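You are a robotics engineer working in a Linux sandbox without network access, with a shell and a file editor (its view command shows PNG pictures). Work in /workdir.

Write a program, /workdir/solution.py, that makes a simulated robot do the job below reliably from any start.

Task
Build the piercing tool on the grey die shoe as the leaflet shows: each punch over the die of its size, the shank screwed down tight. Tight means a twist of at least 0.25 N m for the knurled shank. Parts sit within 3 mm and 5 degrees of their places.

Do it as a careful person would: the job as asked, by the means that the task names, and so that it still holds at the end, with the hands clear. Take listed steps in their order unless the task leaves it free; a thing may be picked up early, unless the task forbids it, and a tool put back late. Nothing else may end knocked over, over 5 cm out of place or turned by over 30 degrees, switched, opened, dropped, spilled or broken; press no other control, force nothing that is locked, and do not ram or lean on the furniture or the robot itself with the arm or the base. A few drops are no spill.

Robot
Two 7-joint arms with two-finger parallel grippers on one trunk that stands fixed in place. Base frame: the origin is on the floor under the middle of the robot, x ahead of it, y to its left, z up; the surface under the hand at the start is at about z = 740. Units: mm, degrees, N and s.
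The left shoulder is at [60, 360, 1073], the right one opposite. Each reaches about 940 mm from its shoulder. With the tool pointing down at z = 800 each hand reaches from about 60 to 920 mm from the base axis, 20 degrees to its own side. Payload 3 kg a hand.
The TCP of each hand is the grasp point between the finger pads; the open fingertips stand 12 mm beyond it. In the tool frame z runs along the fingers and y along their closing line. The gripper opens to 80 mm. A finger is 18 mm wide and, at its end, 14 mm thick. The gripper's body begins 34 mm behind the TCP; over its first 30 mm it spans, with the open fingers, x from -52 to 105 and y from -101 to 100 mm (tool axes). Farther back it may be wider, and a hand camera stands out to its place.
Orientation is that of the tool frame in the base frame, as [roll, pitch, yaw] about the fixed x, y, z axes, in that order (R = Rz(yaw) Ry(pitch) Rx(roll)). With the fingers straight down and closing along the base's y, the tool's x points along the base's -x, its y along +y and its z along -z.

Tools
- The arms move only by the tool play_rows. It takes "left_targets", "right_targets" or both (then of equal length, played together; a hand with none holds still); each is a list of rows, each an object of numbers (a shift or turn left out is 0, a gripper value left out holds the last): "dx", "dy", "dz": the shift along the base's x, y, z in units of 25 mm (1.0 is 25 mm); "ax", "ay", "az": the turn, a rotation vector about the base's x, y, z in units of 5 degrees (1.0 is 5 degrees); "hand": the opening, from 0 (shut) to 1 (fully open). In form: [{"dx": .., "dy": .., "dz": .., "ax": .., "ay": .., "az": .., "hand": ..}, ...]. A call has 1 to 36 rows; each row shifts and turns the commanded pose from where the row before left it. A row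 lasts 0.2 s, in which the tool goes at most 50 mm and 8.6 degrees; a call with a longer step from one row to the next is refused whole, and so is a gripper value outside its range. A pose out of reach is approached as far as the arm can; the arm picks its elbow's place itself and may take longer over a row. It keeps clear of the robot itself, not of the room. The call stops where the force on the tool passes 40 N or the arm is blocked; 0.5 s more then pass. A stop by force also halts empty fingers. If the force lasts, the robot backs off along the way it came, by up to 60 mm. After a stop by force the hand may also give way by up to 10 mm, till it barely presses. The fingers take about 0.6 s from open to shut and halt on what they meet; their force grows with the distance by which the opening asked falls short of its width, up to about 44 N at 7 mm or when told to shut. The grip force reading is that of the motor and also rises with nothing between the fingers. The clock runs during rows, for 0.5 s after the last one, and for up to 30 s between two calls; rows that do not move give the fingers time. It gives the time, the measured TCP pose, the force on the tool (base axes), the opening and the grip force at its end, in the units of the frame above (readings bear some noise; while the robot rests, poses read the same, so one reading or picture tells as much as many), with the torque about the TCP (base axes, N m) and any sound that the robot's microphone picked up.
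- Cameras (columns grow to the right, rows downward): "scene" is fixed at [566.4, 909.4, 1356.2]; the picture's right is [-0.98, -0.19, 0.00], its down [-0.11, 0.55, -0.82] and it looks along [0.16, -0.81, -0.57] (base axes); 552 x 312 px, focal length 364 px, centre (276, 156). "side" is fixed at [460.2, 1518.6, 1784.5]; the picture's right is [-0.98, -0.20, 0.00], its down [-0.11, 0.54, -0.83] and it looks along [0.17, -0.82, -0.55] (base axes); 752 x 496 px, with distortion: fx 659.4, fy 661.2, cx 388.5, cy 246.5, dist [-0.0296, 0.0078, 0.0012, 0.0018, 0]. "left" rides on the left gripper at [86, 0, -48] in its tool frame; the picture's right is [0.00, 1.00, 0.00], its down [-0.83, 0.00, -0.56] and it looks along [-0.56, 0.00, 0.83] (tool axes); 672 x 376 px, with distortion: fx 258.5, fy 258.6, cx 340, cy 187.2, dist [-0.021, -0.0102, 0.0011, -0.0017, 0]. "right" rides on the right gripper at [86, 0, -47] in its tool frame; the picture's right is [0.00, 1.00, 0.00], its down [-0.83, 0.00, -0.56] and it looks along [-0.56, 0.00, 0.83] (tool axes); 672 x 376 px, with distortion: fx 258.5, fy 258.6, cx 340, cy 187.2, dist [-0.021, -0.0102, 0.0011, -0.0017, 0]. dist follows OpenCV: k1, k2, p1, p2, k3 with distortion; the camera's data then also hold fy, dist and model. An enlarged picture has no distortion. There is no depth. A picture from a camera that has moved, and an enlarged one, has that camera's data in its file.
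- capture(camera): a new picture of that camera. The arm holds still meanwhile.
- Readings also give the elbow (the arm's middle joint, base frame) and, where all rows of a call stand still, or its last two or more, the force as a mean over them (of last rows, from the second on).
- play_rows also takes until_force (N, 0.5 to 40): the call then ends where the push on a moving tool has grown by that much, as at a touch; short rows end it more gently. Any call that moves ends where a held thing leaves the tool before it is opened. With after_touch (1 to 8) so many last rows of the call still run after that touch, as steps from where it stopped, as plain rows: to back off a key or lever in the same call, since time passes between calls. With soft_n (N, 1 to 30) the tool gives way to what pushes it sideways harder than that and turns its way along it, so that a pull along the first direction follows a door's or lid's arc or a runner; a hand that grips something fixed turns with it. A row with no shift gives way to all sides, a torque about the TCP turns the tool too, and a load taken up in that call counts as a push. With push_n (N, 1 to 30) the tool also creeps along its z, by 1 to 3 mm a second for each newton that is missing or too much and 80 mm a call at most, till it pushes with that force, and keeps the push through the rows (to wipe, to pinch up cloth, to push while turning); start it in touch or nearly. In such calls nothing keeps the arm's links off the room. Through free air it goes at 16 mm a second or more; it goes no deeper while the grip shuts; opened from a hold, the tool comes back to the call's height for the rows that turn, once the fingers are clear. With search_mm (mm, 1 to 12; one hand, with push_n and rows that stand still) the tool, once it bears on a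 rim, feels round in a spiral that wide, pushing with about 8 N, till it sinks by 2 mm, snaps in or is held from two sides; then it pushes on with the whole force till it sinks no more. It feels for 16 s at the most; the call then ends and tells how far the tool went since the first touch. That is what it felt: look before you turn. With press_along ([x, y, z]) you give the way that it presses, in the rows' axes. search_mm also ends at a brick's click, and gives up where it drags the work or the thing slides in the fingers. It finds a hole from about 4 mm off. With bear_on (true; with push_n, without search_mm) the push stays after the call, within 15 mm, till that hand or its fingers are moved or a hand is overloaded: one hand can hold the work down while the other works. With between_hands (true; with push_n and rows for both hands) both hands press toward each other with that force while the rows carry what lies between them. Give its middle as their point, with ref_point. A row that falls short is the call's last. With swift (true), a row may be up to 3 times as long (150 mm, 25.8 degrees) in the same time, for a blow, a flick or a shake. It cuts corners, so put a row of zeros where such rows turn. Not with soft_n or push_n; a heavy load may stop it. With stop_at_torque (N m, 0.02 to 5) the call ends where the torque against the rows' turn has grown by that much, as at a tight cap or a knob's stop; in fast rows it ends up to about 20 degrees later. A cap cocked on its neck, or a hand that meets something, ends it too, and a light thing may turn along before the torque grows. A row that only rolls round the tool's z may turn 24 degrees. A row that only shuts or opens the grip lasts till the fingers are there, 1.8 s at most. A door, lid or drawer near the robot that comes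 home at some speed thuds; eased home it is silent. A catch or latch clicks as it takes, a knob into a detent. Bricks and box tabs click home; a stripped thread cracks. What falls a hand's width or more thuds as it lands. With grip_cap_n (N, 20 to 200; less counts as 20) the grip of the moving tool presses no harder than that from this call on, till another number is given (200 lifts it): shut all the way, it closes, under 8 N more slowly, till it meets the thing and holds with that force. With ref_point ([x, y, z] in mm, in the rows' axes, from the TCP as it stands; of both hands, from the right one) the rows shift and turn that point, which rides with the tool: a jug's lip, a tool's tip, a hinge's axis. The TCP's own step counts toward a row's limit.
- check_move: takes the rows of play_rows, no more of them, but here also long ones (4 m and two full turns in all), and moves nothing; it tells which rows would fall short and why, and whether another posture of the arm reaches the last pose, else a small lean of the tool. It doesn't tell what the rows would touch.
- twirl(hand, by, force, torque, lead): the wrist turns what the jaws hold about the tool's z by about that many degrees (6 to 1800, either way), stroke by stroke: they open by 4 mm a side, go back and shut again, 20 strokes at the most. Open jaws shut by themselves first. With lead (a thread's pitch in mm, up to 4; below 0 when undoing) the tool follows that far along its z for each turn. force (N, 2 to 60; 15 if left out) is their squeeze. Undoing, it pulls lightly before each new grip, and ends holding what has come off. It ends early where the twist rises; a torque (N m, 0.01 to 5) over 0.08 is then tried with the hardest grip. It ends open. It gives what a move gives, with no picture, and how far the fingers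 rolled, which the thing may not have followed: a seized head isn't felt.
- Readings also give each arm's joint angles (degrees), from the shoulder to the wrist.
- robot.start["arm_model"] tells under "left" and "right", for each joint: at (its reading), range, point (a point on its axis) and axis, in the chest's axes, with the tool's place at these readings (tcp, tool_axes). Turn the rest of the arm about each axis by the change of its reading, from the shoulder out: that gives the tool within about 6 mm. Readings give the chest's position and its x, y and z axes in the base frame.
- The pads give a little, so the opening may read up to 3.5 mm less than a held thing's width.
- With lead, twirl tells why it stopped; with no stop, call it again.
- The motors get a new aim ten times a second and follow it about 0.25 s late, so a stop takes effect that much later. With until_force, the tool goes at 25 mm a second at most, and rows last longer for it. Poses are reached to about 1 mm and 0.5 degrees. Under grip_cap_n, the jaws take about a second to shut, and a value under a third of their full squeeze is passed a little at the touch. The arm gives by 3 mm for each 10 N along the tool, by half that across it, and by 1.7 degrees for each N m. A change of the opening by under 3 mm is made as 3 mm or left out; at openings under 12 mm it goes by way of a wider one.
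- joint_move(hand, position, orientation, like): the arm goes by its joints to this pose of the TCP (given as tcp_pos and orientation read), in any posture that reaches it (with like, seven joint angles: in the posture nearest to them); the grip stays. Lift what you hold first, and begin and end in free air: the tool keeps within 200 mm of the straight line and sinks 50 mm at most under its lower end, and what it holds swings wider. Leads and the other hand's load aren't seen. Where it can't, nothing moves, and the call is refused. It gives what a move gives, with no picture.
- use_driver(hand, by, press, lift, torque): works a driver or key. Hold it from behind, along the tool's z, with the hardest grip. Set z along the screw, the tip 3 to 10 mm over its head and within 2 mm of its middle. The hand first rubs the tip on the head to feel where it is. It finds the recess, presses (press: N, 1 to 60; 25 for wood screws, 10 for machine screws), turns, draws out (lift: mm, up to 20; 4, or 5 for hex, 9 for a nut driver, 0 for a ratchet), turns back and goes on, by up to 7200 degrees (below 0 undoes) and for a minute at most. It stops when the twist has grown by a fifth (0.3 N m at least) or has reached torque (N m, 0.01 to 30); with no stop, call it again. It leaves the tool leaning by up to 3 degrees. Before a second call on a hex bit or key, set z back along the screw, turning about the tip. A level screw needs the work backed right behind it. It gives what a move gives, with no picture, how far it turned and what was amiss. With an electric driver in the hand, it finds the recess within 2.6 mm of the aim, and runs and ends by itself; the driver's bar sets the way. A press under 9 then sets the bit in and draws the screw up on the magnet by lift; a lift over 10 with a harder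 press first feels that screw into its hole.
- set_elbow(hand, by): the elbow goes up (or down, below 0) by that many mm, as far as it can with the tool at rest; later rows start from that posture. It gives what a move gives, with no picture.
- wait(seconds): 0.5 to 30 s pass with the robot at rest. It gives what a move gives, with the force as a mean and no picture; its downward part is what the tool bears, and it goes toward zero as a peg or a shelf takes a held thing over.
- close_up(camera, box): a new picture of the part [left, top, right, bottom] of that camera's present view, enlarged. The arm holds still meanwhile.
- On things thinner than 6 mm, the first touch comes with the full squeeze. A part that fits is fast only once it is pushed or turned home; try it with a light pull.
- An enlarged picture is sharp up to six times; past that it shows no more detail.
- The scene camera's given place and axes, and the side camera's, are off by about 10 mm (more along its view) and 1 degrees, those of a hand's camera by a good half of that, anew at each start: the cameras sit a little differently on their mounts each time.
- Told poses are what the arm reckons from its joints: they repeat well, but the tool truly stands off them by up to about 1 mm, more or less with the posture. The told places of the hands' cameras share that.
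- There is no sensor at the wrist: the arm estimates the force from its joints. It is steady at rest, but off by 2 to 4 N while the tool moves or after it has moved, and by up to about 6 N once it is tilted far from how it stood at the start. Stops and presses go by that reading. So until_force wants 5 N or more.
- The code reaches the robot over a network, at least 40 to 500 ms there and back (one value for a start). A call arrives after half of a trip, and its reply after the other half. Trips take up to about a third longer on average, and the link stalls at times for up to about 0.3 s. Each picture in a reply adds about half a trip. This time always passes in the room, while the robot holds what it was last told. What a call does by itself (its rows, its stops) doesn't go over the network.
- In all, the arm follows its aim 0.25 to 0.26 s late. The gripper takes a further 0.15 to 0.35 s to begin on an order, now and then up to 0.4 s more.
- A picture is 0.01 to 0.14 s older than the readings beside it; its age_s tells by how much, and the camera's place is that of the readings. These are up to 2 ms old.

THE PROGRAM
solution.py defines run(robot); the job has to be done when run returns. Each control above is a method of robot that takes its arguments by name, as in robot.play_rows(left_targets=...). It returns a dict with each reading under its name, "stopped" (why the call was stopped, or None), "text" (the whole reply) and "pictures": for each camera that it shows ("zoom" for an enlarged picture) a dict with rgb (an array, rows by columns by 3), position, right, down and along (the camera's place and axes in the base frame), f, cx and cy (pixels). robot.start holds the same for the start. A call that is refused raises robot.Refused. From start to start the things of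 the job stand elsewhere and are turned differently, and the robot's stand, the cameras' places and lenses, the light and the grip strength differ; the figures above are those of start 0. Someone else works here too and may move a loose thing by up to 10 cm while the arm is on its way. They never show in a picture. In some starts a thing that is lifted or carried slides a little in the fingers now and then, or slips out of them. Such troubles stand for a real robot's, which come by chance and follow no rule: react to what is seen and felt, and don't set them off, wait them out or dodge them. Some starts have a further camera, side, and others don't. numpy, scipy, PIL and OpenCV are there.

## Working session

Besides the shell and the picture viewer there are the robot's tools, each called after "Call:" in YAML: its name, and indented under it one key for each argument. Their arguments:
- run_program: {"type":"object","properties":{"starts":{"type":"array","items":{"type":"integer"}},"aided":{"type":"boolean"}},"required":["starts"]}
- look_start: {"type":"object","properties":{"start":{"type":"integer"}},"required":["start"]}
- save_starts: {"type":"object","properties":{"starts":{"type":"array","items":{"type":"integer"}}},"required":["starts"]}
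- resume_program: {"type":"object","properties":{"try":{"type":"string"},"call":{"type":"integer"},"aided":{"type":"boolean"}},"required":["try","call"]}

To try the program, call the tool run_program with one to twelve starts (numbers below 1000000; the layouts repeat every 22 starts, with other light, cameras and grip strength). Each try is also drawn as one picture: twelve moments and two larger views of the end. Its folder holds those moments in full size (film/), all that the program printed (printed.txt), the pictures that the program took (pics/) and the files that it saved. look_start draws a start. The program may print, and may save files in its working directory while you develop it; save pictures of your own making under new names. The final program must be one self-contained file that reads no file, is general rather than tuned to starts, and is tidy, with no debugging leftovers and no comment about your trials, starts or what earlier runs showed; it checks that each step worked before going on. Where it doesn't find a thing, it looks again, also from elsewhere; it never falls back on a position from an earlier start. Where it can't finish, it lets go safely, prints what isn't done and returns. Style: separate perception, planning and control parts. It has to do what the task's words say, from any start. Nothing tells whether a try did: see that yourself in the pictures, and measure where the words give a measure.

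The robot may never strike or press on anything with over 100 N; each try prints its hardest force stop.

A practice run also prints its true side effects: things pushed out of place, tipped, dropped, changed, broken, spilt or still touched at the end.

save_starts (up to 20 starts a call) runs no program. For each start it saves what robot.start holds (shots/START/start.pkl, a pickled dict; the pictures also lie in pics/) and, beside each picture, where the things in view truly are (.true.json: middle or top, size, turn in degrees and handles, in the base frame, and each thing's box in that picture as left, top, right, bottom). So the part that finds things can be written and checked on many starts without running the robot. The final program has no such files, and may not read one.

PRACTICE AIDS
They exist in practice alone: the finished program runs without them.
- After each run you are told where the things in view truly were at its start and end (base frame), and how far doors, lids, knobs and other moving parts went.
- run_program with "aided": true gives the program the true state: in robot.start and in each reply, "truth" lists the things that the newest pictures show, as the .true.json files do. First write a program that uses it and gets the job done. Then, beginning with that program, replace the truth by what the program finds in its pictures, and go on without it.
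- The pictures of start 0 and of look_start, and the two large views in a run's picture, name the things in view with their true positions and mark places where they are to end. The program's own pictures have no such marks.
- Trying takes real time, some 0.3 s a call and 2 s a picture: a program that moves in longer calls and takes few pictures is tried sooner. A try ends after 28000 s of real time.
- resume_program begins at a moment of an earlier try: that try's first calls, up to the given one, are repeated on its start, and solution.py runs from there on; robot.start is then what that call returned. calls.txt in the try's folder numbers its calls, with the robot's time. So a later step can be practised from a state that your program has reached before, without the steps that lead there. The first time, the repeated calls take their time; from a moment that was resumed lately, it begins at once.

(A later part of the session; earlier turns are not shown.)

```bash
cd /workdir && wc -l src/*.py dev/*.py && grep -v -E "travel|settle" runs/015_start0/printed.txt | cut -c1-160 | tail -n +151
```

```text
  248 src/a_geometry.py
  144 src/b_parts.py
  205 src/c_vision.py
  208 src/d_finding.py
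  180 src/e_planning.py
   98 src/f_control.py
  282 src/g_task.py
   50 dev/ba0.py
   30 dev/ba1.py
   46 dev/base.py
   13 dev/col.py
   28 dev/col2.py
   57 dev/debug.py
   17 dev/lib.py
  298 dev/proto_base.py
   14 dev/sheet.py
   20 dev/t1.py
   16 dev/t2.py
   18 dev/t3.py
   16 dev/t4.py
   11 dev/t5.py
   12 dev/t6.py
   24 dev/t7.py
   18 dev/topview.py
 2053 total
 480.9 #260   see large punch 0.53 n98 [ 819.08 -210.25  743.76] d[-0.44 -0.2   0.2 ] y90.4 l0.8 err[-0.94  0.23 -0.24] tilt1
 480.9 #260   held large punch 0.53 n138 [ 818.56 -210.29  743.68] d[-0.38 -0.98  0.12] y90.4 l0.9 err[-1.21  0.2  -0.32] tilt1
 482.9 #261   took r [ 819.3 -210.1  833.7] h-169 t27.9 r-0.2 F[ 0.1 -0.9 -2.5] w16.1 grip 43.8 held [-30.4   -0.69  56.52]
 487.0 #263   guide top plate 0.73 n322 [789.93 130.73 812.08] d[0.02 1.01 0.93] y-89.5 l0.1 err[-0.08 -0.25  0.08] tilt0
 487.0 #264   held large punch 0.76 n138 [790.58 113.78 834.65] d[ 0.39 -0.37 -1.45] y109.9 l0.7 err[-0.68  0.11  0.64] tilt1
 494.1 #269   push 6 r [790.8 115.5 872.5] h-149 t27.2 r0.2 F[-2.1  0.6 -1.1] w16.1
 498.8 #270   push 6 r [791.4 115.7 844.5] h-148 t26.1 r0.4 F[-0.8 -1.   4.5] w16.1
 501.1 #271   push 6 r [791.4 116.  844.2] h-148 t26.1 r0.4 F[-1.3 -0.5  5.5] w16.1
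 503.3 #272   push 12 r [791.2 116.3 843.2] h-148 t26.2 r0.2 F[ 1.1  1.9 10. ] w16.1
 505.4 #273   push 1 r [790.6 116.  843.1] h-149 t26.3 r0.6 F[-0.2  0.6 -1.9] w16.1
 513.4 #278   push 10 r [792.2 117.9 852.1] h-149 t26.7 r1.9 F[-1.6 -0.1 10.8] w0.0
 515.5 #279   push 12 r [792.2 117.8 852.1] h-149 t26.8 r1.8 F[-1.4  1.9 11.9] w0.0
 517.5 #280   push 12 r [792.2 117.8 852.1] h-149 t26.8 r1.8 F[-1.3  1.8 12. ] w0.0
 519.6 #281   push 1 r [791.7 117.4 852.2] h-149 t26.3 r2.0 F[-0.7  1.8  1. ] w0.0
 521.1 #283   see large punch 0.72 n63 [789.83 115.03 770.31] d[-0.07  0.31  0.16] y-90.1 l0.1 err[-0.16 -0.91 -0.69] tilt0
 521.1 #283 PLAN small punch right cost 38 twist -180 tilt 38 at [ 820.91 -160.18  807.56]
 524.5 #285   see small punch 0.75 n95 [ 819.7  -160.51  743.57] d[-1.21 -0.32  0.  ] y90.5 l0.2 err[-0.33 -0.39 -0.44] tilt0
 530.9 #290   see small punch 0.58 n70 [ 819.51 -160.32  743.69] d[-0.13 -0.06  0.13] y90.5 l0.6 err[-0.54  0.   -0.31] tilt0
 530.9 #290   held small punch 0.51 n106 [ 819.72 -160.29  743.72] d[ 0.36 -0.61  0.16] y90.5 l0.6 err[-0.44 -0.   -0.28] tilt0
 532.9 #291   took r [ 819.2 -160.4  833.2] h-165 t38.0 r-0.4 F[ 0.1  1.7 -1.8] w11.8 grip 43.5 held [-39.85  -0.49  49.71]
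 536.8 #293   guide top plate 0.68 n240 [790.52 130.62 812.39] d[0.61 0.9  1.24] y-90.0 l0.1 err[-0.47 -0.38  0.39] tilt0
 536.8 #294   held small punch 0.65 n106 [791.43 143.9  836.48] d[ 0.31 -0.48  0.37] y109.5 l1.1 err[-0.88  0.42 -0.52] tilt1
 541.9 #297   push 6 r [791.8 146.6 871.1] h-146 t37.5 r-0.3 F[-1.3 -1.   0.3] w11.8
 546.5 #298   push 6 r [791.6 146.4 843.4] h-144 t37.3 r-0.8 F[-0.7  1.2  6.6] w11.8
 548.6 #299   push 6 r [791.6 146.4 843.4] h-144 t37.3 r-0.8 F[-0.1  1.3  5.2] w11.8
 550.7 #300   push 12 r [791.6 146.3 843.3] h-144 t37.5 r-0.6 F[-1.3  2.6 11.2] w11.8
 552.8 #301   push 1 r [791.1 145.9 843.5] h-144 t36.9 r-0.9 F[ 0.8  1.4 -0.1] w11.8
 562.0 #307   push 10 r [791.3 144.7 852.2] h-144 t36.8 r-1.4 F[-0.3  1.2 10.3] w0.0
 564.1 #308   push 12 r [791.2 144.7 852.2] h-144 t37.0 r-1.3 F[ 2.5  2.4 11.4] w0.0
 566.2 #309   push 12 r [791.2 144.7 852.2] h-144 t37.0 r-1.3 F[ 2.5  2.4 11.2] w0.0
 568.4 #310   push 1 r [789.6 143.8 852.2] h-143 t36.2 r-1.4 F[0.3 2.  0.9] w0.0
 569.9 #312   see small punch 0.00 n14 [789.93 144.72 770.15] d[0. 0. 0.] y-90.1 l0.0 err[-1.07 -0.28 -0.85] tilt0
Trying again to fit the small punch: the small punch is not seen at its place
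 580.1 #316   see small punch 0.00 n115 [ 818.65 -159.27  743.53] d[-1.75  1.14 -0.03] y90.5 l0.0 err[  27.65 -304.27  -27.47] tilt0
 580.1 #317   see small punch 0.00 n117 [ 822.71 -107.26  743.55] d[ 2.74  3.15 -0.01] y90.5 l0.0 err[  31.69 -252.27  -27.45] tilt0
 580.1 #318   see small punch 0.00 n117 [822.27 -56.77 743.52] d[ 2.75  3.65 -0.04] y90.5 l0.0 err[  31.26 -201.77  -27.48] tilt0
 583.5 #321   see small punch 0.00 n118 [ 819.42 -206.18  743.5 ] d[-1.42  4.23 -0.06] y90.5 l0.0 err[  28.41 -351.18  -27.5 ] tilt0
 583.5 #322   see small punch 0.00 n118 [ 816.18 -156.12  743.52] d[-4.22  4.29 -0.04] y90.5 l0.1 err[  25.15 -301.14  -27.48] tilt0
 583.5 #323   see small punch 0.00 n120 [ 816.06 -113.02  743.45] d[-3.9  -2.61 -0.11] y90.5 l0.1 err[  25.02 -258.06  -27.55] tilt0
 583.5 #324   see small punch 0.00 n120 [815.6  -62.99 743.49] d[-3.92 -2.57 -0.07] y90.5 l0.0 err[  24.61 -207.98  -27.51] tilt0
 592.9 #330   see small punch 0.00 n120 [ 819.89 -208.36  743.56] d[-0.95  2.05 -0.  ] y90.5 l0.0 err[  28.9  -353.36  -27.44] tilt0
 592.9 #331   see small punch 0.00 n121 [ 820.29 -160.37  743.56] d[-0.11  0.04 -0.  ] y90.5 l0.0 err[  29.3  -305.36  -27.44] tilt0
 592.9 #332   see small punch 0.00 n120 [ 815.88 -107.24  743.54] d[-4.09  3.18 -0.03] y90.5 l0.0 err[  24.88 -252.24  -27.46] tilt0
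 592.9 #333   see small punch 0.00 n120 [821.37 -64.6  743.59] d[ 1.85 -4.19  0.03] y90.5 l0.0 err[  30.37 -209.58  -27.41] tilt0
 596.5 #336   see small punch 0.00 n120 [ 817.95 -109.06  743.53] d[-2.02  1.35 -0.04] y90.5 l0.0 err[  26.96 -254.08  -27.47] tilt0
 596.5 #337   see small punch 0.00 n119 [820.02 -61.79 743.6 ] d[ 0.49 -1.38  0.04] y90.5 l0.0 err[  29.01 -206.78  -27.4 ] tilt0
Trying again to fit the small punch: the small punch is nowhere to be seen
 601.9 #341   see small punch 0.00 n115 [ 818.77 -158.08  743.57] d[-1.63  2.34  0.01] y90.5 l0.0 err[  27.76 -303.08  -27.43] tilt0
 601.9 #342   see small punch 0.00 n118 [ 819.64 -108.11  743.53] d[-0.32  2.31 -0.04] y90.5 l0.0 err[  28.64 -253.11  -27.47] tilt0
 601.9 #343   see small punch 0.00 n117 [822.63 -57.19 743.56] d[ 3.11  3.23 -0.  ] y90.5 l0.0 err[  31.65 -202.17  -27.44] tilt0
 605.2 #346   see small punch 0.00 n118 [ 815.37 -209.81  743.47] d[-5.47  0.6  -0.1 ] y90.5 l0.0 err[  24.36 -354.81  -27.53] tilt0
 605.2 #347   see small punch 0.00 n120 [ 816.16 -157.74  743.5 ] d[-4.24  2.68 -0.06] y90.5 l0.0 err[  25.16 -302.73  -27.5 ] tilt0
 605.2 #348   see small punch 0.00 n120 [ 815.91 -114.07  743.54] d[-4.05 -3.66 -0.03] y90.5 l0.0 err[  24.93 -259.06  -27.46] tilt0
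 605.2 #349   see small punch 0.00 n120 [815.59 -63.67 743.53] d[-3.93 -3.26 -0.03] y90.5 l0.1 err[  24.63 -208.62  -27.47] tilt0
 614.5 #355   see small punch 0.00 n120 [ 820.21 -213.08  743.57] d[-0.63 -2.67  0.01] y90.5 l0.0 err[  29.22 -358.08  -27.43] tilt0
 614.5 #356   see small punch 0.00 n121 [ 820.67 -160.37  743.61] d[0.27 0.04 0.05] y90.5 l0.0 err[  29.68 -305.37  -27.39] tilt0
 614.5 #357   see small punch 0.00 n120 [ 815.32 -107.28  743.48] d[-4.65  3.14 -0.08] y90.5 l0.0 err[  24.32 -252.27  -27.52] tilt0
 614.5 #358   see small punch 0.00 n120 [819.95 -59.56 743.59] d[0.43 0.86 0.02] y90.5 l0.0 err[  28.96 -204.56  -27.41] tilt0
 618.1 #361   see small punch 0.00 n120 [ 819.97 -214.02  743.55] d[-0.88 -3.61 -0.02] y90.5 l0.0 err[  28.97 -359.02  -27.45] tilt0
 618.1 #362   see small punch 0.00 n120 [ 816.22 -108.06  743.55] d[-3.74  2.36 -0.01] y90.5 l0.0 err[  25.23 -253.07  -27.45] tilt0
 618.1 #363   see small punch 0.00 n119 [820.27 -66.08 743.47] d[ 0.75 -5.67 -0.09] y90.5 l0.0 err[  29.27 -211.08  -27.53] tilt0
Trying again to fit the small punch: the small punch is nowhere to be seen
 623.7 #367   see small punch 0.00 n115 [ 818.44 -158.49  743.59] d[-1.97  1.93  0.03] y90.5 l0.0 err[  27.42 -303.49  -27.41] tilt0
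 623.7 #368   see small punch 0.00 n118 [ 817.84 -109.41  743.45] d[-2.13  1.   -0.11] y90.5 l0.0 err[  26.83 -254.41  -27.55] tilt0
 623.7 #369   see small punch 0.00 n117 [818.99 -57.67 743.6 ] d[-0.54  2.74  0.03] y90.5 l0.0 err[  27.98 -202.67  -27.4 ] tilt0
 626.9 #372   see small punch 0.00 n118 [ 820.81 -207.88  743.5 ] d[-0.03  2.53 -0.07] y90.5 l0.0 err[  29.83 -352.87  -27.5 ] tilt0
 626.9 #373   see small punch 0.00 n118 [ 815.88 -155.75  743.42] d[-4.52  4.66 -0.15] y90.5 l0.0 err[  24.85 -300.76  -27.58] tilt0
 626.9 #374   see small punch 0.00 n120 [ 815.57 -113.26  743.46] d[-4.4  -2.84 -0.1 ] y90.5 l0.1 err[  24.61 -258.22  -27.54] tilt0
 626.9 #375   see small punch 0.00 n120 [815.65 -63.73 743.54] d[-3.87 -3.31 -0.02] y90.5 l0.0 err[  24.63 -208.74  -27.46] tilt0
 636.0 #381   see small punch 0.00 n120 [ 817.69 -212.44  743.55] d[-3.16 -2.03 -0.01] y90.5 l0.0 err[  26.68 -357.45  -27.45] tilt0
 636.0 #382   see small punch 0.00 n121 [ 818.77 -160.09  743.62] d[-1.64  0.32  0.06] y90.5 l0.0 err[  27.77 -305.07  -27.38] tilt0
 636.0 #383   see small punch 0.00 n120 [ 815.88 -107.01  743.52] d[-4.09  3.4  -0.04] y90.5 l0.0 err[  24.88 -252.04  -27.48] tilt0
 636.0 #384   see small punch 0.00 n120 [820.37 -59.19 743.51] d[ 0.84  1.23 -0.06] y90.5 l0.0 err[  29.36 -204.17  -27.49] tilt0
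 639.7 #387   see small punch 0.00 n120 [ 818.05 -108.72  743.51] d[-1.91  1.69 -0.05] y90.5 l0.0 err[  27.04 -253.7   -27.49] tilt0
 639.7 #388   see small punch 0.00 n119 [819.93 -63.34 743.56] d[ 0.4  -2.92 -0.  ] y90.5 l0.0 err[  28.92 -208.33  -27.44] tilt0
Trying again to fit the small punch: the small punch is nowhere to be seen
 645.0 #392   see small punch 0.00 n115 [ 819.62 -205.93  743.45] d[-1.22  4.48 -0.11] y90.5 l0.0 err[  28.59 -350.93  -27.55] tilt0
 645.0 #393   see small punch 0.00 n115 [ 818.19 -158.59  743.68] d[-2.21  1.82  0.11] y90.5 l0.0 err[  27.18 -303.6   -27.32] tilt0
 645.0 #394   see small punch 0.00 n118 [ 819.17 -113.28  743.55] d[-0.8  -2.86 -0.01] y90.5 l0.0 err[  28.16 -258.28  -27.45] tilt0
 645.0 #395   see small punch 0.00 n117 [814.8  -62.73 743.48] d[-4.73 -2.31 -0.09] y90.5 l0.1 err[  23.76 -207.75  -27.52] tilt0
 648.7 #398   see small punch 0.00 n118 [ 816.03 -210.42  743.53] d[-4.82 -0.01 -0.03] y90.5 l0.1 err[  24.99 -355.44  -27.47] tilt0
 648.7 #399   see small punch 0.00 n120 [ 816.2 -160.2  743.5] d[-4.21  0.21 -0.07] y90.5 l0.0 err[  25.2  -305.19  -27.5 ] tilt0
 648.7 #400   see small punch 0.00 n120 [ 816.05 -113.51  743.56] d[-3.91 -3.1   0.  ] y90.5 l0.1 err[  25.08 -258.49  -27.44] tilt0
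 648.7 #401   see small punch 0.00 n120 [815.85 -63.65 743.58] d[-3.67 -3.24  0.01] y90.5 l0.0 err[  24.86 -208.63  -27.42] tilt0
 658.1 #407   see small punch 0.00 n120 [ 820.05 -213.43  743.55] d[-0.79 -3.02 -0.01] y90.5 l0.0 err[  29.05 -358.44  -27.45] tilt0
 658.1 #408   see small punch 0.00 n121 [ 820.28 -160.27  743.53] d[-0.12  0.14 -0.03] y90.5 l0.0 err[  29.28 -305.28  -27.47] tilt0
 658.1 #409   see small punch 0.00 n120 [ 820.26 -114.73  743.52] d[ 0.3  -4.32 -0.05] y90.5 l0.0 err[  29.25 -259.71  -27.48] tilt0
 658.1 #410   see small punch 0.00 n120 [819.11 -59.62 743.55] d[-0.41  0.79 -0.01] y90.5 l0.0 err[  28.11 -204.62  -27.45] tilt0
 661.7 #413   see small punch 0.00 n120 [ 817.54 -108.89  743.53] d[-2.42  1.53 -0.04] y90.5 l0.0 err[  26.53 -253.88  -27.47] tilt0
 661.7 #414   see small punch 0.00 n119 [819.41 -64.3  743.52] d[-0.12 -3.89 -0.04] y90.5 l0.0 err[  28.39 -209.28  -27.48] tilt0
Stopped: the small punch is nowhere to be seen. Not done: fit the small punch, fit the shank, tighten the shank.
```

```bash
cd /workdir && cat src/a_geometry.py src/b_parts.py
```

```text
"""Builds the piercing tool on the die shoe, step by step as its leaflet shows.

Units are mm, degrees, N and s. Poses are 4 x 4 matrices in the base frame. A part's own frame
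has its origin in the middle of its foot and z up; the x of a plate points to its large hole.
"""
import functools
import itertools
import math
from dataclasses import dataclass

import cv2
import numpy as np
from scipy.optimize import least_squares
from scipy.spatial.transform import Rotation

# ----------------------------------------------------------------------------------------------
# Geometry
# ----------------------------------------------------------------------------------------------

UP = np.array([0.0, 0.0, 1.0])
TABLE_HEIGHT = 740.0


def unit(v):
    v = np.asarray(v, float)
    return v / np.maximum(np.linalg.norm(v, axis=-1, keepdims=True), 1e-12)


def turn(vector):
    """The rotation matrix of a rotation vector in degrees."""
    return cv2.Rodrigues(np.radians(np.asarray(vector, float)))[0]


def turn_vector(matrix):
    return Rotation.from_matrix(matrix).as_rotvec(degrees=True)


def frame(position=(0, 0, 0), rotation=None):
    pose = np.eye(4)
    pose[:3, 3] = position
    if rotation is not None:
        pose[:3, :3] = rotation
    return pose


def upright(position, yaw=0.0):
    return frame(position, turn([0, 0, yaw]))


def inverse(pose):
    return frame(-pose[:3, :3].T @ pose[:3, 3], pose[:3, :3].T)


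def apply(pose, points):
    return np.asarray(points, float) @ pose[:3, :3].T + pose[:3, 3]


def shifted(pose, by):
    return frame(by) @ pose


def raised(pose, by):
    return shifted(pose, UP * by)


def yaw_of(pose):
    return math.degrees(math.atan2(pose[1, 0], pose[0, 0]))


def angle_between(a, b):
    return math.degrees(math.acos(np.clip(unit(a) @ unit(b), -1, 1)))


def lean_of(pose):
    return angle_between(pose[:3, 2], UP)


def gap_between(a, b):
    """The shift and the turn from one pose to another."""
    cosine = (np.trace(a[:3, :3].T @ b[:3, :3]) - 1) / 2
    return float(np.linalg.norm(a[:3, 3] - b[:3, 3])), math.degrees(math.acos(np.clip(cosine, -1, 1)))


def wrap(angle):
    return (angle + 180) % 360 - 180


@dataclass
class Box:
    low: tuple
    high: tuple

    def blocks(self, points, eye):
        """Which of the sight lines from the points to the eye pass through the solid."""
        ray = eye - points
        ray = np.where(np.abs(ray) < 1e-9, 1e-9, ray)
        a, b = (self.low - points) / ray, (self.high - points) / ray
        return np.maximum(np.minimum(a, b).max(1), 0) < np.minimum(np.maximum(a, b).min(1), 1)

    def distance(self, points):
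        out = np.maximum(self.low - points, points - self.high)
        return np.linalg.norm(np.maximum(out, 0), axis=-1) + np.minimum(out.max(-1), 0)

    def skin(self, spacing):
        axes = [np.linspace(a, b, math.ceil((b - a) / spacing) + 1) for a, b in zip(self.low, self.high)]
        points = np.stack(np.meshgrid(*axes), -1).reshape(-1, 3)
        return points[self.distance(points) > -1e-6]


@dataclass
class Cylinder:
    radius: float
    low: float
    high: float

    def blocks(self, points, eye):
        ray = eye - points
        rise = np.where(np.abs(ray[:, 2]) < 1e-9, 1e-9, ray[:, 2])
        t0, t1 = (self.low - points[:, 2]) / rise, (self.high - points[:, 2]) / rise
        a = (ray[:, :2] ** 2).sum(1) + 1e-9
        b = (ray[:, :2] * points[:, :2]).sum(1)
        gap = b * b - a * ((points[:, :2] ** 2).sum(1) - self.radius ** 2)
        root = np.sqrt(np.maximum(gap, 0))
        enter = np.maximum(np.maximum(np.minimum(t0, t1), (-b - root) / a), 0)
        leave = np.minimum(np.minimum(np.maximum(t0, t1), (-b + root) / a), 1)
        return (gap > 0) & (enter < leave)

    def distance(self, points):
        out = np.stack([np.hypot(points[..., 0], points[..., 1]) - self.radius,
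                        np.maximum(self.low - points[..., 2], points[..., 2] - self.high)], -1)
        return np.linalg.norm(np.maximum(out, 0), axis=-1) + np.minimum(out.max(-1), 0)


def ring(radius, z, x=0.0, spacing=1.5):
    """Points and tangents of a level circle, as rows of six numbers."""
    a = np.linspace(0, 2 * np.pi, max(20, int(2 * np.pi * radius / spacing)), endpoint=False)
    c, s, o = np.cos(a), np.sin(a), np.zeros_like(a)
    return np.stack([x + radius * c, radius * s, o + z, -s, c, o], 1)


def line(start, end, spacing=1.5):
    start, end = np.asarray(start, float), np.asarray(end, float)
    count = max(1, int(np.linalg.norm(end - start) / spacing))
    t = ((np.arange(count) + 0.5) / count)[:, None]
    return np.hstack([start + t * (end - start), np.tile(unit(end - start), (count, 1))])


def rounded_rectangle(length, width, corner, z, spacing=3.0):
    a, b = length / 2 - corner, width / 2 - corner
    arcs = ring(corner, z, spacing=spacing)
    arcs[:, :2] += np.sign(arcs[:, :2] + 1e-9) * [a, b]
    sides = [line([-s * a, -s * width / 2, z], [s * a, -s * width / 2, z], spacing) for s in (1, -1)]
    ends = [line([s * length / 2, -s * b, z], [s * length / 2, s * b, z], spacing) for s in (1, -1)]
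    return np.vstack([arcs] + sides + ends)


class Turned:
    """A part made on a lathe: its outer profile of (radius, height) pairs, and its bore."""

    round = True

    def __init__(self, profile, bore=0.0):
        self.profile, self.bore = np.array(profile, float), bore
        self.radius, self.height = self.profile.max(0)
        steps = list(zip(self.profile[:-1], self.profile[1:]))
        self.flanks = [(a, b) for a, b in steps if b[1] - a[1] > 1.6]
        self.solids = [Cylinder(max(a[0], b[0]), a[1], b[1]) for a, b in steps if b[1] > a[1]]
        self.core = [Cylinder(min(a[0], b[0]) - 0.15, a[1] + 0.05, b[1] - 0.05)
                     for a, b in steps if b[1] > a[1]]
        rings = [ring(r, z) for r, z in self.profile]
        self.rims = np.vstack(rings + [ring(bore, z) for z in (0, self.height) if bore])
        self.hull = np.vstack(rings)[:, :3]

    def on_face(self, x, y, inset=0.0):
        """Which of these points of the upper face's plane lie on the face."""
        radius = np.hypot(x, y)
        return (radius < self.profile[-1, 0] - inset) & (radius >= (self.bore + inset if self.bore else 0))

    def edges(self, eye):
        """The edges that can be seen from this point of the part's frame."""
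        bearing, away = math.atan2(eye[1], eye[0]), math.hypot(eye[0], eye[1])
        found = [self.rims]
        for (r0, z0), (r1, z1) in self.flanks:
            facing = (r0 + (r1 - r0) / (z1 - z0) * (eye[2] - z0)) / max(away, 1e-6)
            for side in (-1, 1) if abs(facing) < 1 else ():
                a = bearing + side * math.acos(facing)
                c, s = math.cos(a), math.sin(a)
                found.append(line([r0 * c, r0 * s, z0], [r1 * c, r1 * s, z1]))
        return unhidden(np.vstack(found), eye, self.core)


class Slab:
    """A plate with round corners and a row of chamfered holes, each (x, radius, chamfer)."""

    round = False

    def __init__(self, length, width, height, corner, holes, rings=()):
        self.length, self.width, self.height, self.holes = length, width, height, holes
        self.radius = math.hypot(length, width) / 2
        self.solids = [Box((-length / 2, -width / 2, 0), (length / 2, width / 2, height))]
        self.core = [Box((0.6 - length / 2, 0.6 - width / 2, 0.4),
                         (length / 2 - 0.6, width / 2 - 0.6, height - 0.4))]
        face = [rounded_rectangle(length - 0.6, width - 0.6, corner, height - 0.3)]
        face += [ring(r + chamfer, height, x) for x, r, chamfer in holes]
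        face += [ring(r, height, x) for x, r in rings]
        self.face = np.vstack(face)
        self.foot = rounded_rectangle(length, width, corner, 0.3, spacing=6.0)
        self.throats = np.vstack([np.zeros((0, 6))] + [ring(r, height - c, x) for x, r, c in holes if c])
        self.hull = np.vstack([self.foot[:, :3], self.foot[:, :3] + UP * height])

    def on_face(self, x, y, inset=0.0):
        on = (np.abs(x) < self.length / 2 - inset) & (np.abs(y) < self.width / 2 - inset)
        for middle, radius, chamfer in self.holes:
            on &= np.hypot(x - middle, y) > radius + chamfer + inset
        return on

    def edges(self, eye):
        sight = unit(eye - self.throats[:, :3])
        inward = np.cross(UP, self.throats[:, 3:])
        lit = (sight * (inward + UP)).sum(1) > 0.6
        outward = np.cross(self.foot[:, 3:], UP)
        near = (unit(eye - self.foot[:, :3]) * outward).sum(1) > 0.15
        return np.vstack([self.face, self.throats[lit], self.foot[near]])


def unhidden(edges, eye, solids):
    keep = np.ones(len(edges), bool)
    for solid in solids:
        keep &= ~solid.blocks(edges[:, :3], eye)
    return edges[keep]


@dataclass
class Body:
    """Solids at a pose: something that hides the view or must not be run into."""
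    solids: list
    pose: np.ndarray

    def blocks(self, points, eye):
        back = inverse(self.pose)
        points, eye = apply(back, points), apply(back, eye)
        return np.any([solid.blocks(points, eye) for solid in self.solids], 0)

    def distance(self, points):
        points = apply(inverse(self.pose), points)
        return np.min([solid.distance(points) for solid in self.solids], 0)


# ----------------------------------------------------------------------------------------------
# The parts, the leaflet's steps and what is known of the bench
# ----------------------------------------------------------------------------------------------

@dataclass
class Tint:
    """A colour as the logarithms of red/green, blue/green and green, less those of the wood."""
    mean: tuple
    tolerance: tuple

    def likeness(self, tones):
        return np.exp(-0.5 * (((tones - self.mean) / self.tolerance) ** 4).sum(-1))


STEEL = Tint((-0.19, 0.36, 0.2), (0.16, 0.18, 0.7))
DARK_GREY = Tint((-0.23, 0.42, -0.35), (0.16, 0.2, 0.4))
LIGHT_GREY = Tint((-0.16, 0.27, 0.25), (0.12, 0.13, 0.35))
BLACK = Tint((-0.19, 0.37, -1.1), (0.2, 0.22, 0.6))
YELLOW = Tint((-0.01, -0.45, 0.1), (0.16, 0.25, 0.7))
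GOLD = Tint((0.1, -0.7, -0.1), (0.25, 0.5, 0.9))
RED = Tint((0.8, 0.25, -0.88), (0.4, 0.3, 0.7))
BLUE = Tint((-0.55, 0.9, -0.35), (0.42, 0.35, 0.7))


@dataclass(eq=False)
class Kind:
    name: str
    shape: object
    tint: Tint              # of the shape's upper face
    width: float = 0.0      # between the jaws
    grip: float = 0.0       # height of the TCP over the part's foot
    stand: float = 0.0      # height of its foot over the table, where it is kept
    force: float = 12.0     # the hardest push that it needs


SHOE = Kind("die shoe", Slab(150, 76, 26, 8, [(-50, 8.25, 0.9), (-15, 9.25, 0.9), (15, 11.25, 0.9),
                                              (50, 8.25, 0.9)]), DARK_GREY)
RACK = Kind("rack", Slab(210, 40, 24, 4, [], rings=[(-98, 3.2), (98, 3.2)]), LIGHT_GREY)
SMALL_BUTTON = Kind("small die button", Turned([(8, 0), (9, 1), (9, 15), (8.3, 16)], bore=4.5),
                    STEEL, width=18, grip=20, force=30)
LARGE_BUTTON = Kind("large die button", Turned([(10, 0), (11, 1), (11, 15), (10.3, 16)], bore=6.5),
                    STEEL, width=22, grip=20, force=30)
PILLAR = Kind("guide pillar", Turned([(6, 0), (8, 4), (8, 88), (6, 92)]), STEEL, width=16, grip=80, stand=4)
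STRIPPER = Kind("stripper plate", Slab(136, 44, 14, 7, [(-50, 8.6, 1), (-15, 4.6, 1), (15, 6.6, 1), (50, 8.6, 1)]),
                YELLOW, width=44, grip=17)
SPRING = Kind("die spring", Turned([(14.5, 0), (14.5, 32)], bore=9), BLUE, width=29, grip=28)
TOP_PLATE = Kind("top plate", Slab(136, 52, 16, 7, [(-50, 8.3, 1), (-15, 4.3, 0.8), (0, 5.3, 0.8), (15, 6.3, 0.8),
                                                    (50, 8.3, 1)], rings=[(-50, 11.5), (50, 11.5)]),
                 RED, width=52, grip=16)
SMALL_PUNCH = Kind("small punch", Turned([(4, 0), (4, 57), (6.5, 57), (6.5, 65.4), (5.9, 66)]),
                   BLACK, width=13, grip=64, stand=4)
LARGE_PUNCH = Kind("large punch", Turned([(6, 0), (6, 57), (8.5, 57), (8.5, 65.4), (7.9, 66)]),
                   GOLD, width=17, grip=64, stand=4)
SHANK = Kind("shank", Turned([(5, 0), (5, 16), (24, 16), (24, 25), (12.5, 25), (12.5, 50.8), (11.3, 52)]),
             STEEL, width=25, grip=44, stand=6)

SHOE_LUGS = Box((-97, -17, 0), (97, 17, 17))
SHANK_HOLDER = Cylinder(38, -6, 16)
RACK_SLOTS = (-75, -25, 25, 75)
THREAD_PITCH, THREAD_TRAVEL, TIGHT = 1.5, 6.0, 0.25


@dataclass(eq=False)
class Step:
    """Where a part goes: along the shoe, and the height of its foot over the shoe's foot."""
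    kind: Kind
    along: float
    entry: float            # where it meets its hole or its pillars
    rest: float             # where it ends
    guide: Kind = None      # the plate whose hole it goes into
    pressed: bool = False   # whether it goes the last of the way under the shut fingertips


LEAFLET = [
    Step(LARGE_BUTTON, 15, entry=26, rest=10, guide=SHOE, pressed=True),
    Step(SMALL_BUTTON, -15, entry=26, rest=10, guide=SHOE, pressed=True),
    Step(PILLAR, -50, entry=26, rest=6, guide=SHOE),
    Step(PILLAR, 50, entry=26, rest=6, guide=SHOE),
    Step(STRIPPER, 0, entry=98, rest=26),
    Step(SPRING, 50, entry=98, rest=40),
    Step(SPRING, -50, entry=98, rest=40),
    Step(TOP_PLATE, 0, entry=98, rest=72),
    Step(LARGE_PUNCH, 15, entry=88, rest=31, guide=TOP_PLATE, pressed=True),
    Step(SMALL_PUNCH, -15, entry=88, rest=31, guide=TOP_PLATE, pressed=True),
    Step(SHANK, 0, entry=88, rest=87, guide=TOP_PLATE),
]


@dataclass(eq=False)
class Thing:
    kind: Kind
    pose: np.ndarray = None     # None while nobody knows where it is
    fitted: bool = False

    @property
    def body(self):
        return Body(self.kind.shape.solids, self.pose)

    @property
    def middle(self):
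        return apply(self.pose, [0, 0, self.kind.shape.height / 2])


class Bench:
    """Where everything was last seen."""

    def __init__(self):
        self.shoe, self.rack = Thing(SHOE), Thing(RACK)
        self.parts = [Thing(step.kind) for step in LEAFLET]
        self.holder = None

    @property
    def level(self):
        return TABLE_HEIGHT if self.shoe.pose is None else self.shoe.pose[2, 3]

    def known(self, but=None):
        things = [self.shoe, self.rack] + self.parts
        return [thing for thing in things if thing.pose is not None and thing is not but]

    def missing(self):
        return [thing for thing in [self.rack] + self.parts if thing.pose is None]

    def screens(self, but=None):
        """What may hide a thing from a camera."""
        return [Body(thing.kind.shape.core, thing.pose) for thing in self.known(but)]

    def obstacles(self, but=None):
        """What a hand has to keep clear of."""
        bodies = [thing.body for thing in self.known(but)]
        if self.shoe.pose is not None:
            bodies.append(Body([SHOE_LUGS], self.shoe.pose))
        if self.holder is not None:
            bodies.append(Body([SHANK_HOLDER], self.holder))
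        return bodies

    def skyline(self):
        """The height over which nothing stands."""
        tops = [thing.middle[2] + thing.kind.shape.height / 2 for thing in self.known()]
        return max(tops + [self.level + 100])

    def seat(self, step, height=None):
        return self.shoe.pose @ frame([step.along, 0, step.rest if height is None else height])
```

```bash
cd /workdir && cat src/c_vision.py
```

```text
# ----------------------------------------------------------------------------------------------
# Perception: fitting shapes to the edges in a picture
# ----------------------------------------------------------------------------------------------

class View:
    """A picture and the pose of its camera, corrected by what is known of the camera's mount."""

    def __init__(self, picture, mount=np.eye(4), wood=None):
        self.rgb = np.ascontiguousarray(picture["rgb"])
        axes = np.stack([picture["right"], picture["down"], picture["along"]], 1)
        u, _, vt = np.linalg.svd(axes)
        self.told = frame(picture["position"], u @ vt)
        self.pose = self.told @ mount
        self.focal = np.array([picture["f"], picture.get("fy", picture["f"])], float)
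        self.centre = np.array([picture["cx"], picture["cy"]], float) - 0.5
        self.dist = picture.get("dist")
        self.size = np.array(self.rgb.shape[1::-1])
        self.wood, self.tool, self.screens = wood, None, []
        self._slopes = {}

    @property
    def eye(self):
        return self.pose[:3, 3]

    def project(self, points, pose=None):
        local = apply(inverse(self.pose if pose is None else pose), points)
        xy = local[..., :2] / np.maximum(local[..., 2:], 1.0)
        if self.dist is not None:
            k1, k2, p1, p2, k3 = self.dist
            x, y = np.clip(xy[..., 0], -1.7, 1.7), np.clip(xy[..., 1], -1.1, 1.1)
            r2 = x * x + y * y
            gain = 1 + r2 * (k1 + r2 * (k2 + r2 * k3))
            xy = np.stack([x * gain + 2 * p1 * x * y + p2 * (r2 + 2 * x * x),
                           y * gain + p1 * (r2 + 2 * y * y) + 2 * p2 * x * y], -1)
        return xy * self.focal + self.centre

    def scale(self, point):
        """Pixels to the millimetre at this point."""
        return self.focal[0] / max(apply(inverse(self.pose), point)[2], 1.0)

    def inside(self, pixels, margin=2):
        return ((pixels >= margin) & (pixels <= self.size - 1 - margin)).all(-1)

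    def sees(self, points, others=()):
        seen = self.inside(self.project(points))
        for body in itertools.chain(self.screens, others):
            seen &= ~body.blocks(points, self.eye)
        return seen

    def colours(self, points):
        return sample(self.rgb, self.project(points)).astype(np.float32)

    def slopes(self, blur):
        """The structure tensor (xx, xy, yy) of the colours, in units of the picture's grain."""
        if blur not in self._slopes:
            tone = cv2.GaussianBlur(np.sqrt(self.rgb.astype(np.float32) + 8), (0, 0), blur)
            dx, dy = (cv2.Scharr(tone, -1, a, 1 - a, scale=1 / 32) for a in (1, 0))
            tensor = np.dstack([(dx * dx).sum(2), (dx * dy).sum(2), (dy * dy).sum(2)])
            grain = np.median(tensor[..., 0] + tensor[..., 2]) + (0.02 / blur) ** 2
            self._slopes[blur] = (tensor / grain).astype(np.float32)
        return self._slopes[blur]

    def edge_strength(self, pixels, normals, blur):
        """How steeply the colour changes across a line through each pixel, and not along it."""
        xx, xy, yy = np.moveaxis(sample(self.slopes(blur), pixels), -1, 0)
        nx, ny = normals[..., 0], normals[..., 1]
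        across = xx * nx * nx + 2 * xy * nx * ny + yy * ny * ny
        steep = np.sqrt(np.maximum(across, 0)) - 1.5 * np.sqrt(np.maximum(xx + yy - across, 0))
        return np.maximum(steep, 0) * self.inside(pixels)


def sample(image, pixels):
    flat = np.asarray(pixels, np.float32).reshape(-1, 2)
    count = len(flat)
    padded = np.zeros((-(-max(count, 1) // 1024) * 1024, 2), np.float32)
    padded[:count] = flat
    values = cv2.remap(image, padded.reshape(-1, 1024, 2), None, cv2.INTER_LINEAR,
                       borderMode=cv2.BORDER_REPLICATE)
    return values.reshape(len(padded), -1)[:count].reshape(np.shape(pixels)[:-1] + image.shape[2:])


def credit(strength):
    """How much an edge of this strength counts, from 0 to 1."""
    return strength ** 2 / (strength ** 2 + 9.0)


def outline(view, shape, pose, others=()):
    """The shape's edge points in sight (in its own frame), and their normals in the picture."""
    edges = shape.edges(apply(inverse(pose), view.eye))
    edges = edges[view.sees(apply(pose, edges[:, :3]), others)]
    step = view.project(apply(pose, edges[:, :3] + 0.1 * edges[:, 3:])) - view.project(apply(pose, edges[:, :3]))
    return edges[:, :3], unit(step[:, ::-1] * [1, -1])


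def nudged(pose, change, pivot):
    """The pose shifted by change[:3] and turned by change[3:] about the pivot (base axes)."""
    rotation = turn(change[3:])
    return frame(pivot + change[:3] - rotation @ pivot, rotation) @ pose


@dataclass
class Match:
    pose: np.ndarray
    score: float
    count: int = 0
    spread: np.ndarray = None


def sweep(view, shape, poses, shifts, others=(), keep=3):
    """The best of all these poses under all these shifts, judged by the edges under the outline."""
    step = np.sort(np.linalg.norm(shifts - shifts[0], axis=1))[min(1, len(shifts) - 1)]
    blur = float(np.clip(round(0.5 * step * view.scale(poses[0][:3, 3])), 1, 4))
    found = []
    for pose in poses:
        points, normals = outline(view, shape, pose, others)
        if len(points) < 15:
            continue
        some = np.linspace(0, len(points) - 1, min(len(points), 160)).astype(int)
        pixels = view.project(apply(pose, points[some])[None] + shifts[:, None])
        strength = view.edge_strength(pixels, normals[some][None], blur)
        scores = (strength / (strength + 8)).mean(1)
        for _ in range(keep):
            best = scores.argmax()
            found.append(Match(shifted(pose, shifts[best]), float(scores[best])))
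            scores[np.linalg.norm(shifts - shifts[best], axis=1) < 2.5 * step] = -1
    return sorted(found, key=lambda match: -match.score)[:keep]


def grid(*axes):
    """All shifts along the given (direction, reach, step) axes."""
    shifts = np.zeros((1, 3))
    for direction, reach, step in axes:
        count = int(round(reach / step))
        along = np.arange(-count, count + 1)[:, None] * step * np.asarray(direction, float)
        shifts = (shifts[:, None] + along[None]).reshape(-1, 3)
    return shifts


def level_grid(reach, step):
    return grid(((1, 0, 0), reach, step), ((0, 1, 0), reach, step))


def edge_candidates(view, pixels, normals, reach):
    """Offsets and credits of the edges that cross each normal within the reach."""
    t = np.arange(-math.ceil(reach) - 1, math.ceil(reach) + 1.1, 0.5)
    strength = view.edge_strength(pixels[:, None] + t[:, None] * normals[:, None], normals[:, None], 1.0)
    before, here, after = strength[:, :-2], strength[:, 1:-1], strength[:, 2:]
    peak = (here > before) & (here >= after)
    offsets = t[1:-1] + 0.25 * (before - after) / np.minimum(before - 2 * here + after, -1e-6) * peak
    return offsets, credit(here) * peak * (0.5 + 0.5 * here / (here.max(1, keepdims=True) + 1e-6))


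def refine(views, shape, start, doubt, others=(), prior=None, reach=1.5):
    """Pulls the shape's outline onto the edges in the views.

    doubt is the 6 x 6 covariance of the prior pose's shift and turn about the shape's middle.
    """
    prior = start if prior is None else prior
    middle = np.array([0, 0, shape.height / 2])
    stiffness = np.linalg.inv(doubt)
    pose, score, count, normal_matrix = start, 0.0, 0, stiffness
    for widths in ((0.6, 0.45, 0.35, 0.25), (0.3, 0.2, 0.12), (0.0, 0.0, 0.0)):
        pivot, rows = apply(pose, middle), []
        for view in views:
            points, normals = outline(view, shape, pose, others)
            pixels = view.project(apply(pose, points))
            slope = np.stack([((view.project(apply(nudged(pose, 0.01 * axis, pivot), points)) - pixels)
                               * normals).sum(1) / 0.01 for axis in np.eye(6)], 1)
            span = max(reach * view.scale(pivot), 2.5)
            rows.append((slope, span) + edge_candidates(view, pixels, normals, span))
        count = sum(len(row[0]) for row in rows)
        if count < 15:
            return Match(start, 0.0, count, doubt)
        strayed = np.r_[pivot - apply(prior, middle), turn_vector(pose[:3, :3] @ prior[:3, :3].T)]
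        change = np.zeros(6)
        for width in np.repeat(widths, 2):
            normal_matrix, pull, score = stiffness.copy(), -stiffness @ strayed, 0.0
            for slope, span, offsets, credits in rows:
                sigma = max(width * span, 0.9)
                miss = offsets - (slope @ change)[:, None]
                weights = credits * np.exp(-0.5 * (miss / sigma) ** 2)
                total = weights.sum(1)
                aim = (weights * offsets).sum(1) / (total + 1e-9)
                trust = total / (total + 0.25) / (4 * sigma ** 2)
                normal_matrix += slope.T @ (slope * trust[:, None])
                pull += slope.T @ (aim * trust)
                score += weights.max(1).sum() / count
            change = np.linalg.solve(normal_matrix, pull)
        pose = nudged(pose, change, pivot)
    return Match(pose, float(score), count, np.linalg.inv(normal_matrix))


def doubt_of(shift, spin, axes=np.eye(3)):
    """A covariance from the doubts in shift (mm) and turn (degrees) along the given axes."""
    both = np.kron(np.eye(2), axes)
    return both @ np.diag(np.r_[shift, spin].astype(float) ** 2) @ both.T


def locate(view, shape, poses, shifts, doubt, others=(), keep=3):
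    """The best match of the shape near the given poses."""
    matches = [refine([view], shape, rough.pose, doubt, others)
               for rough in sweep(view, shape, poses, shifts, others, keep)]
    return max(matches, key=lambda match: match.score, default=Match(poses[0], 0.0, 0, doubt))
```

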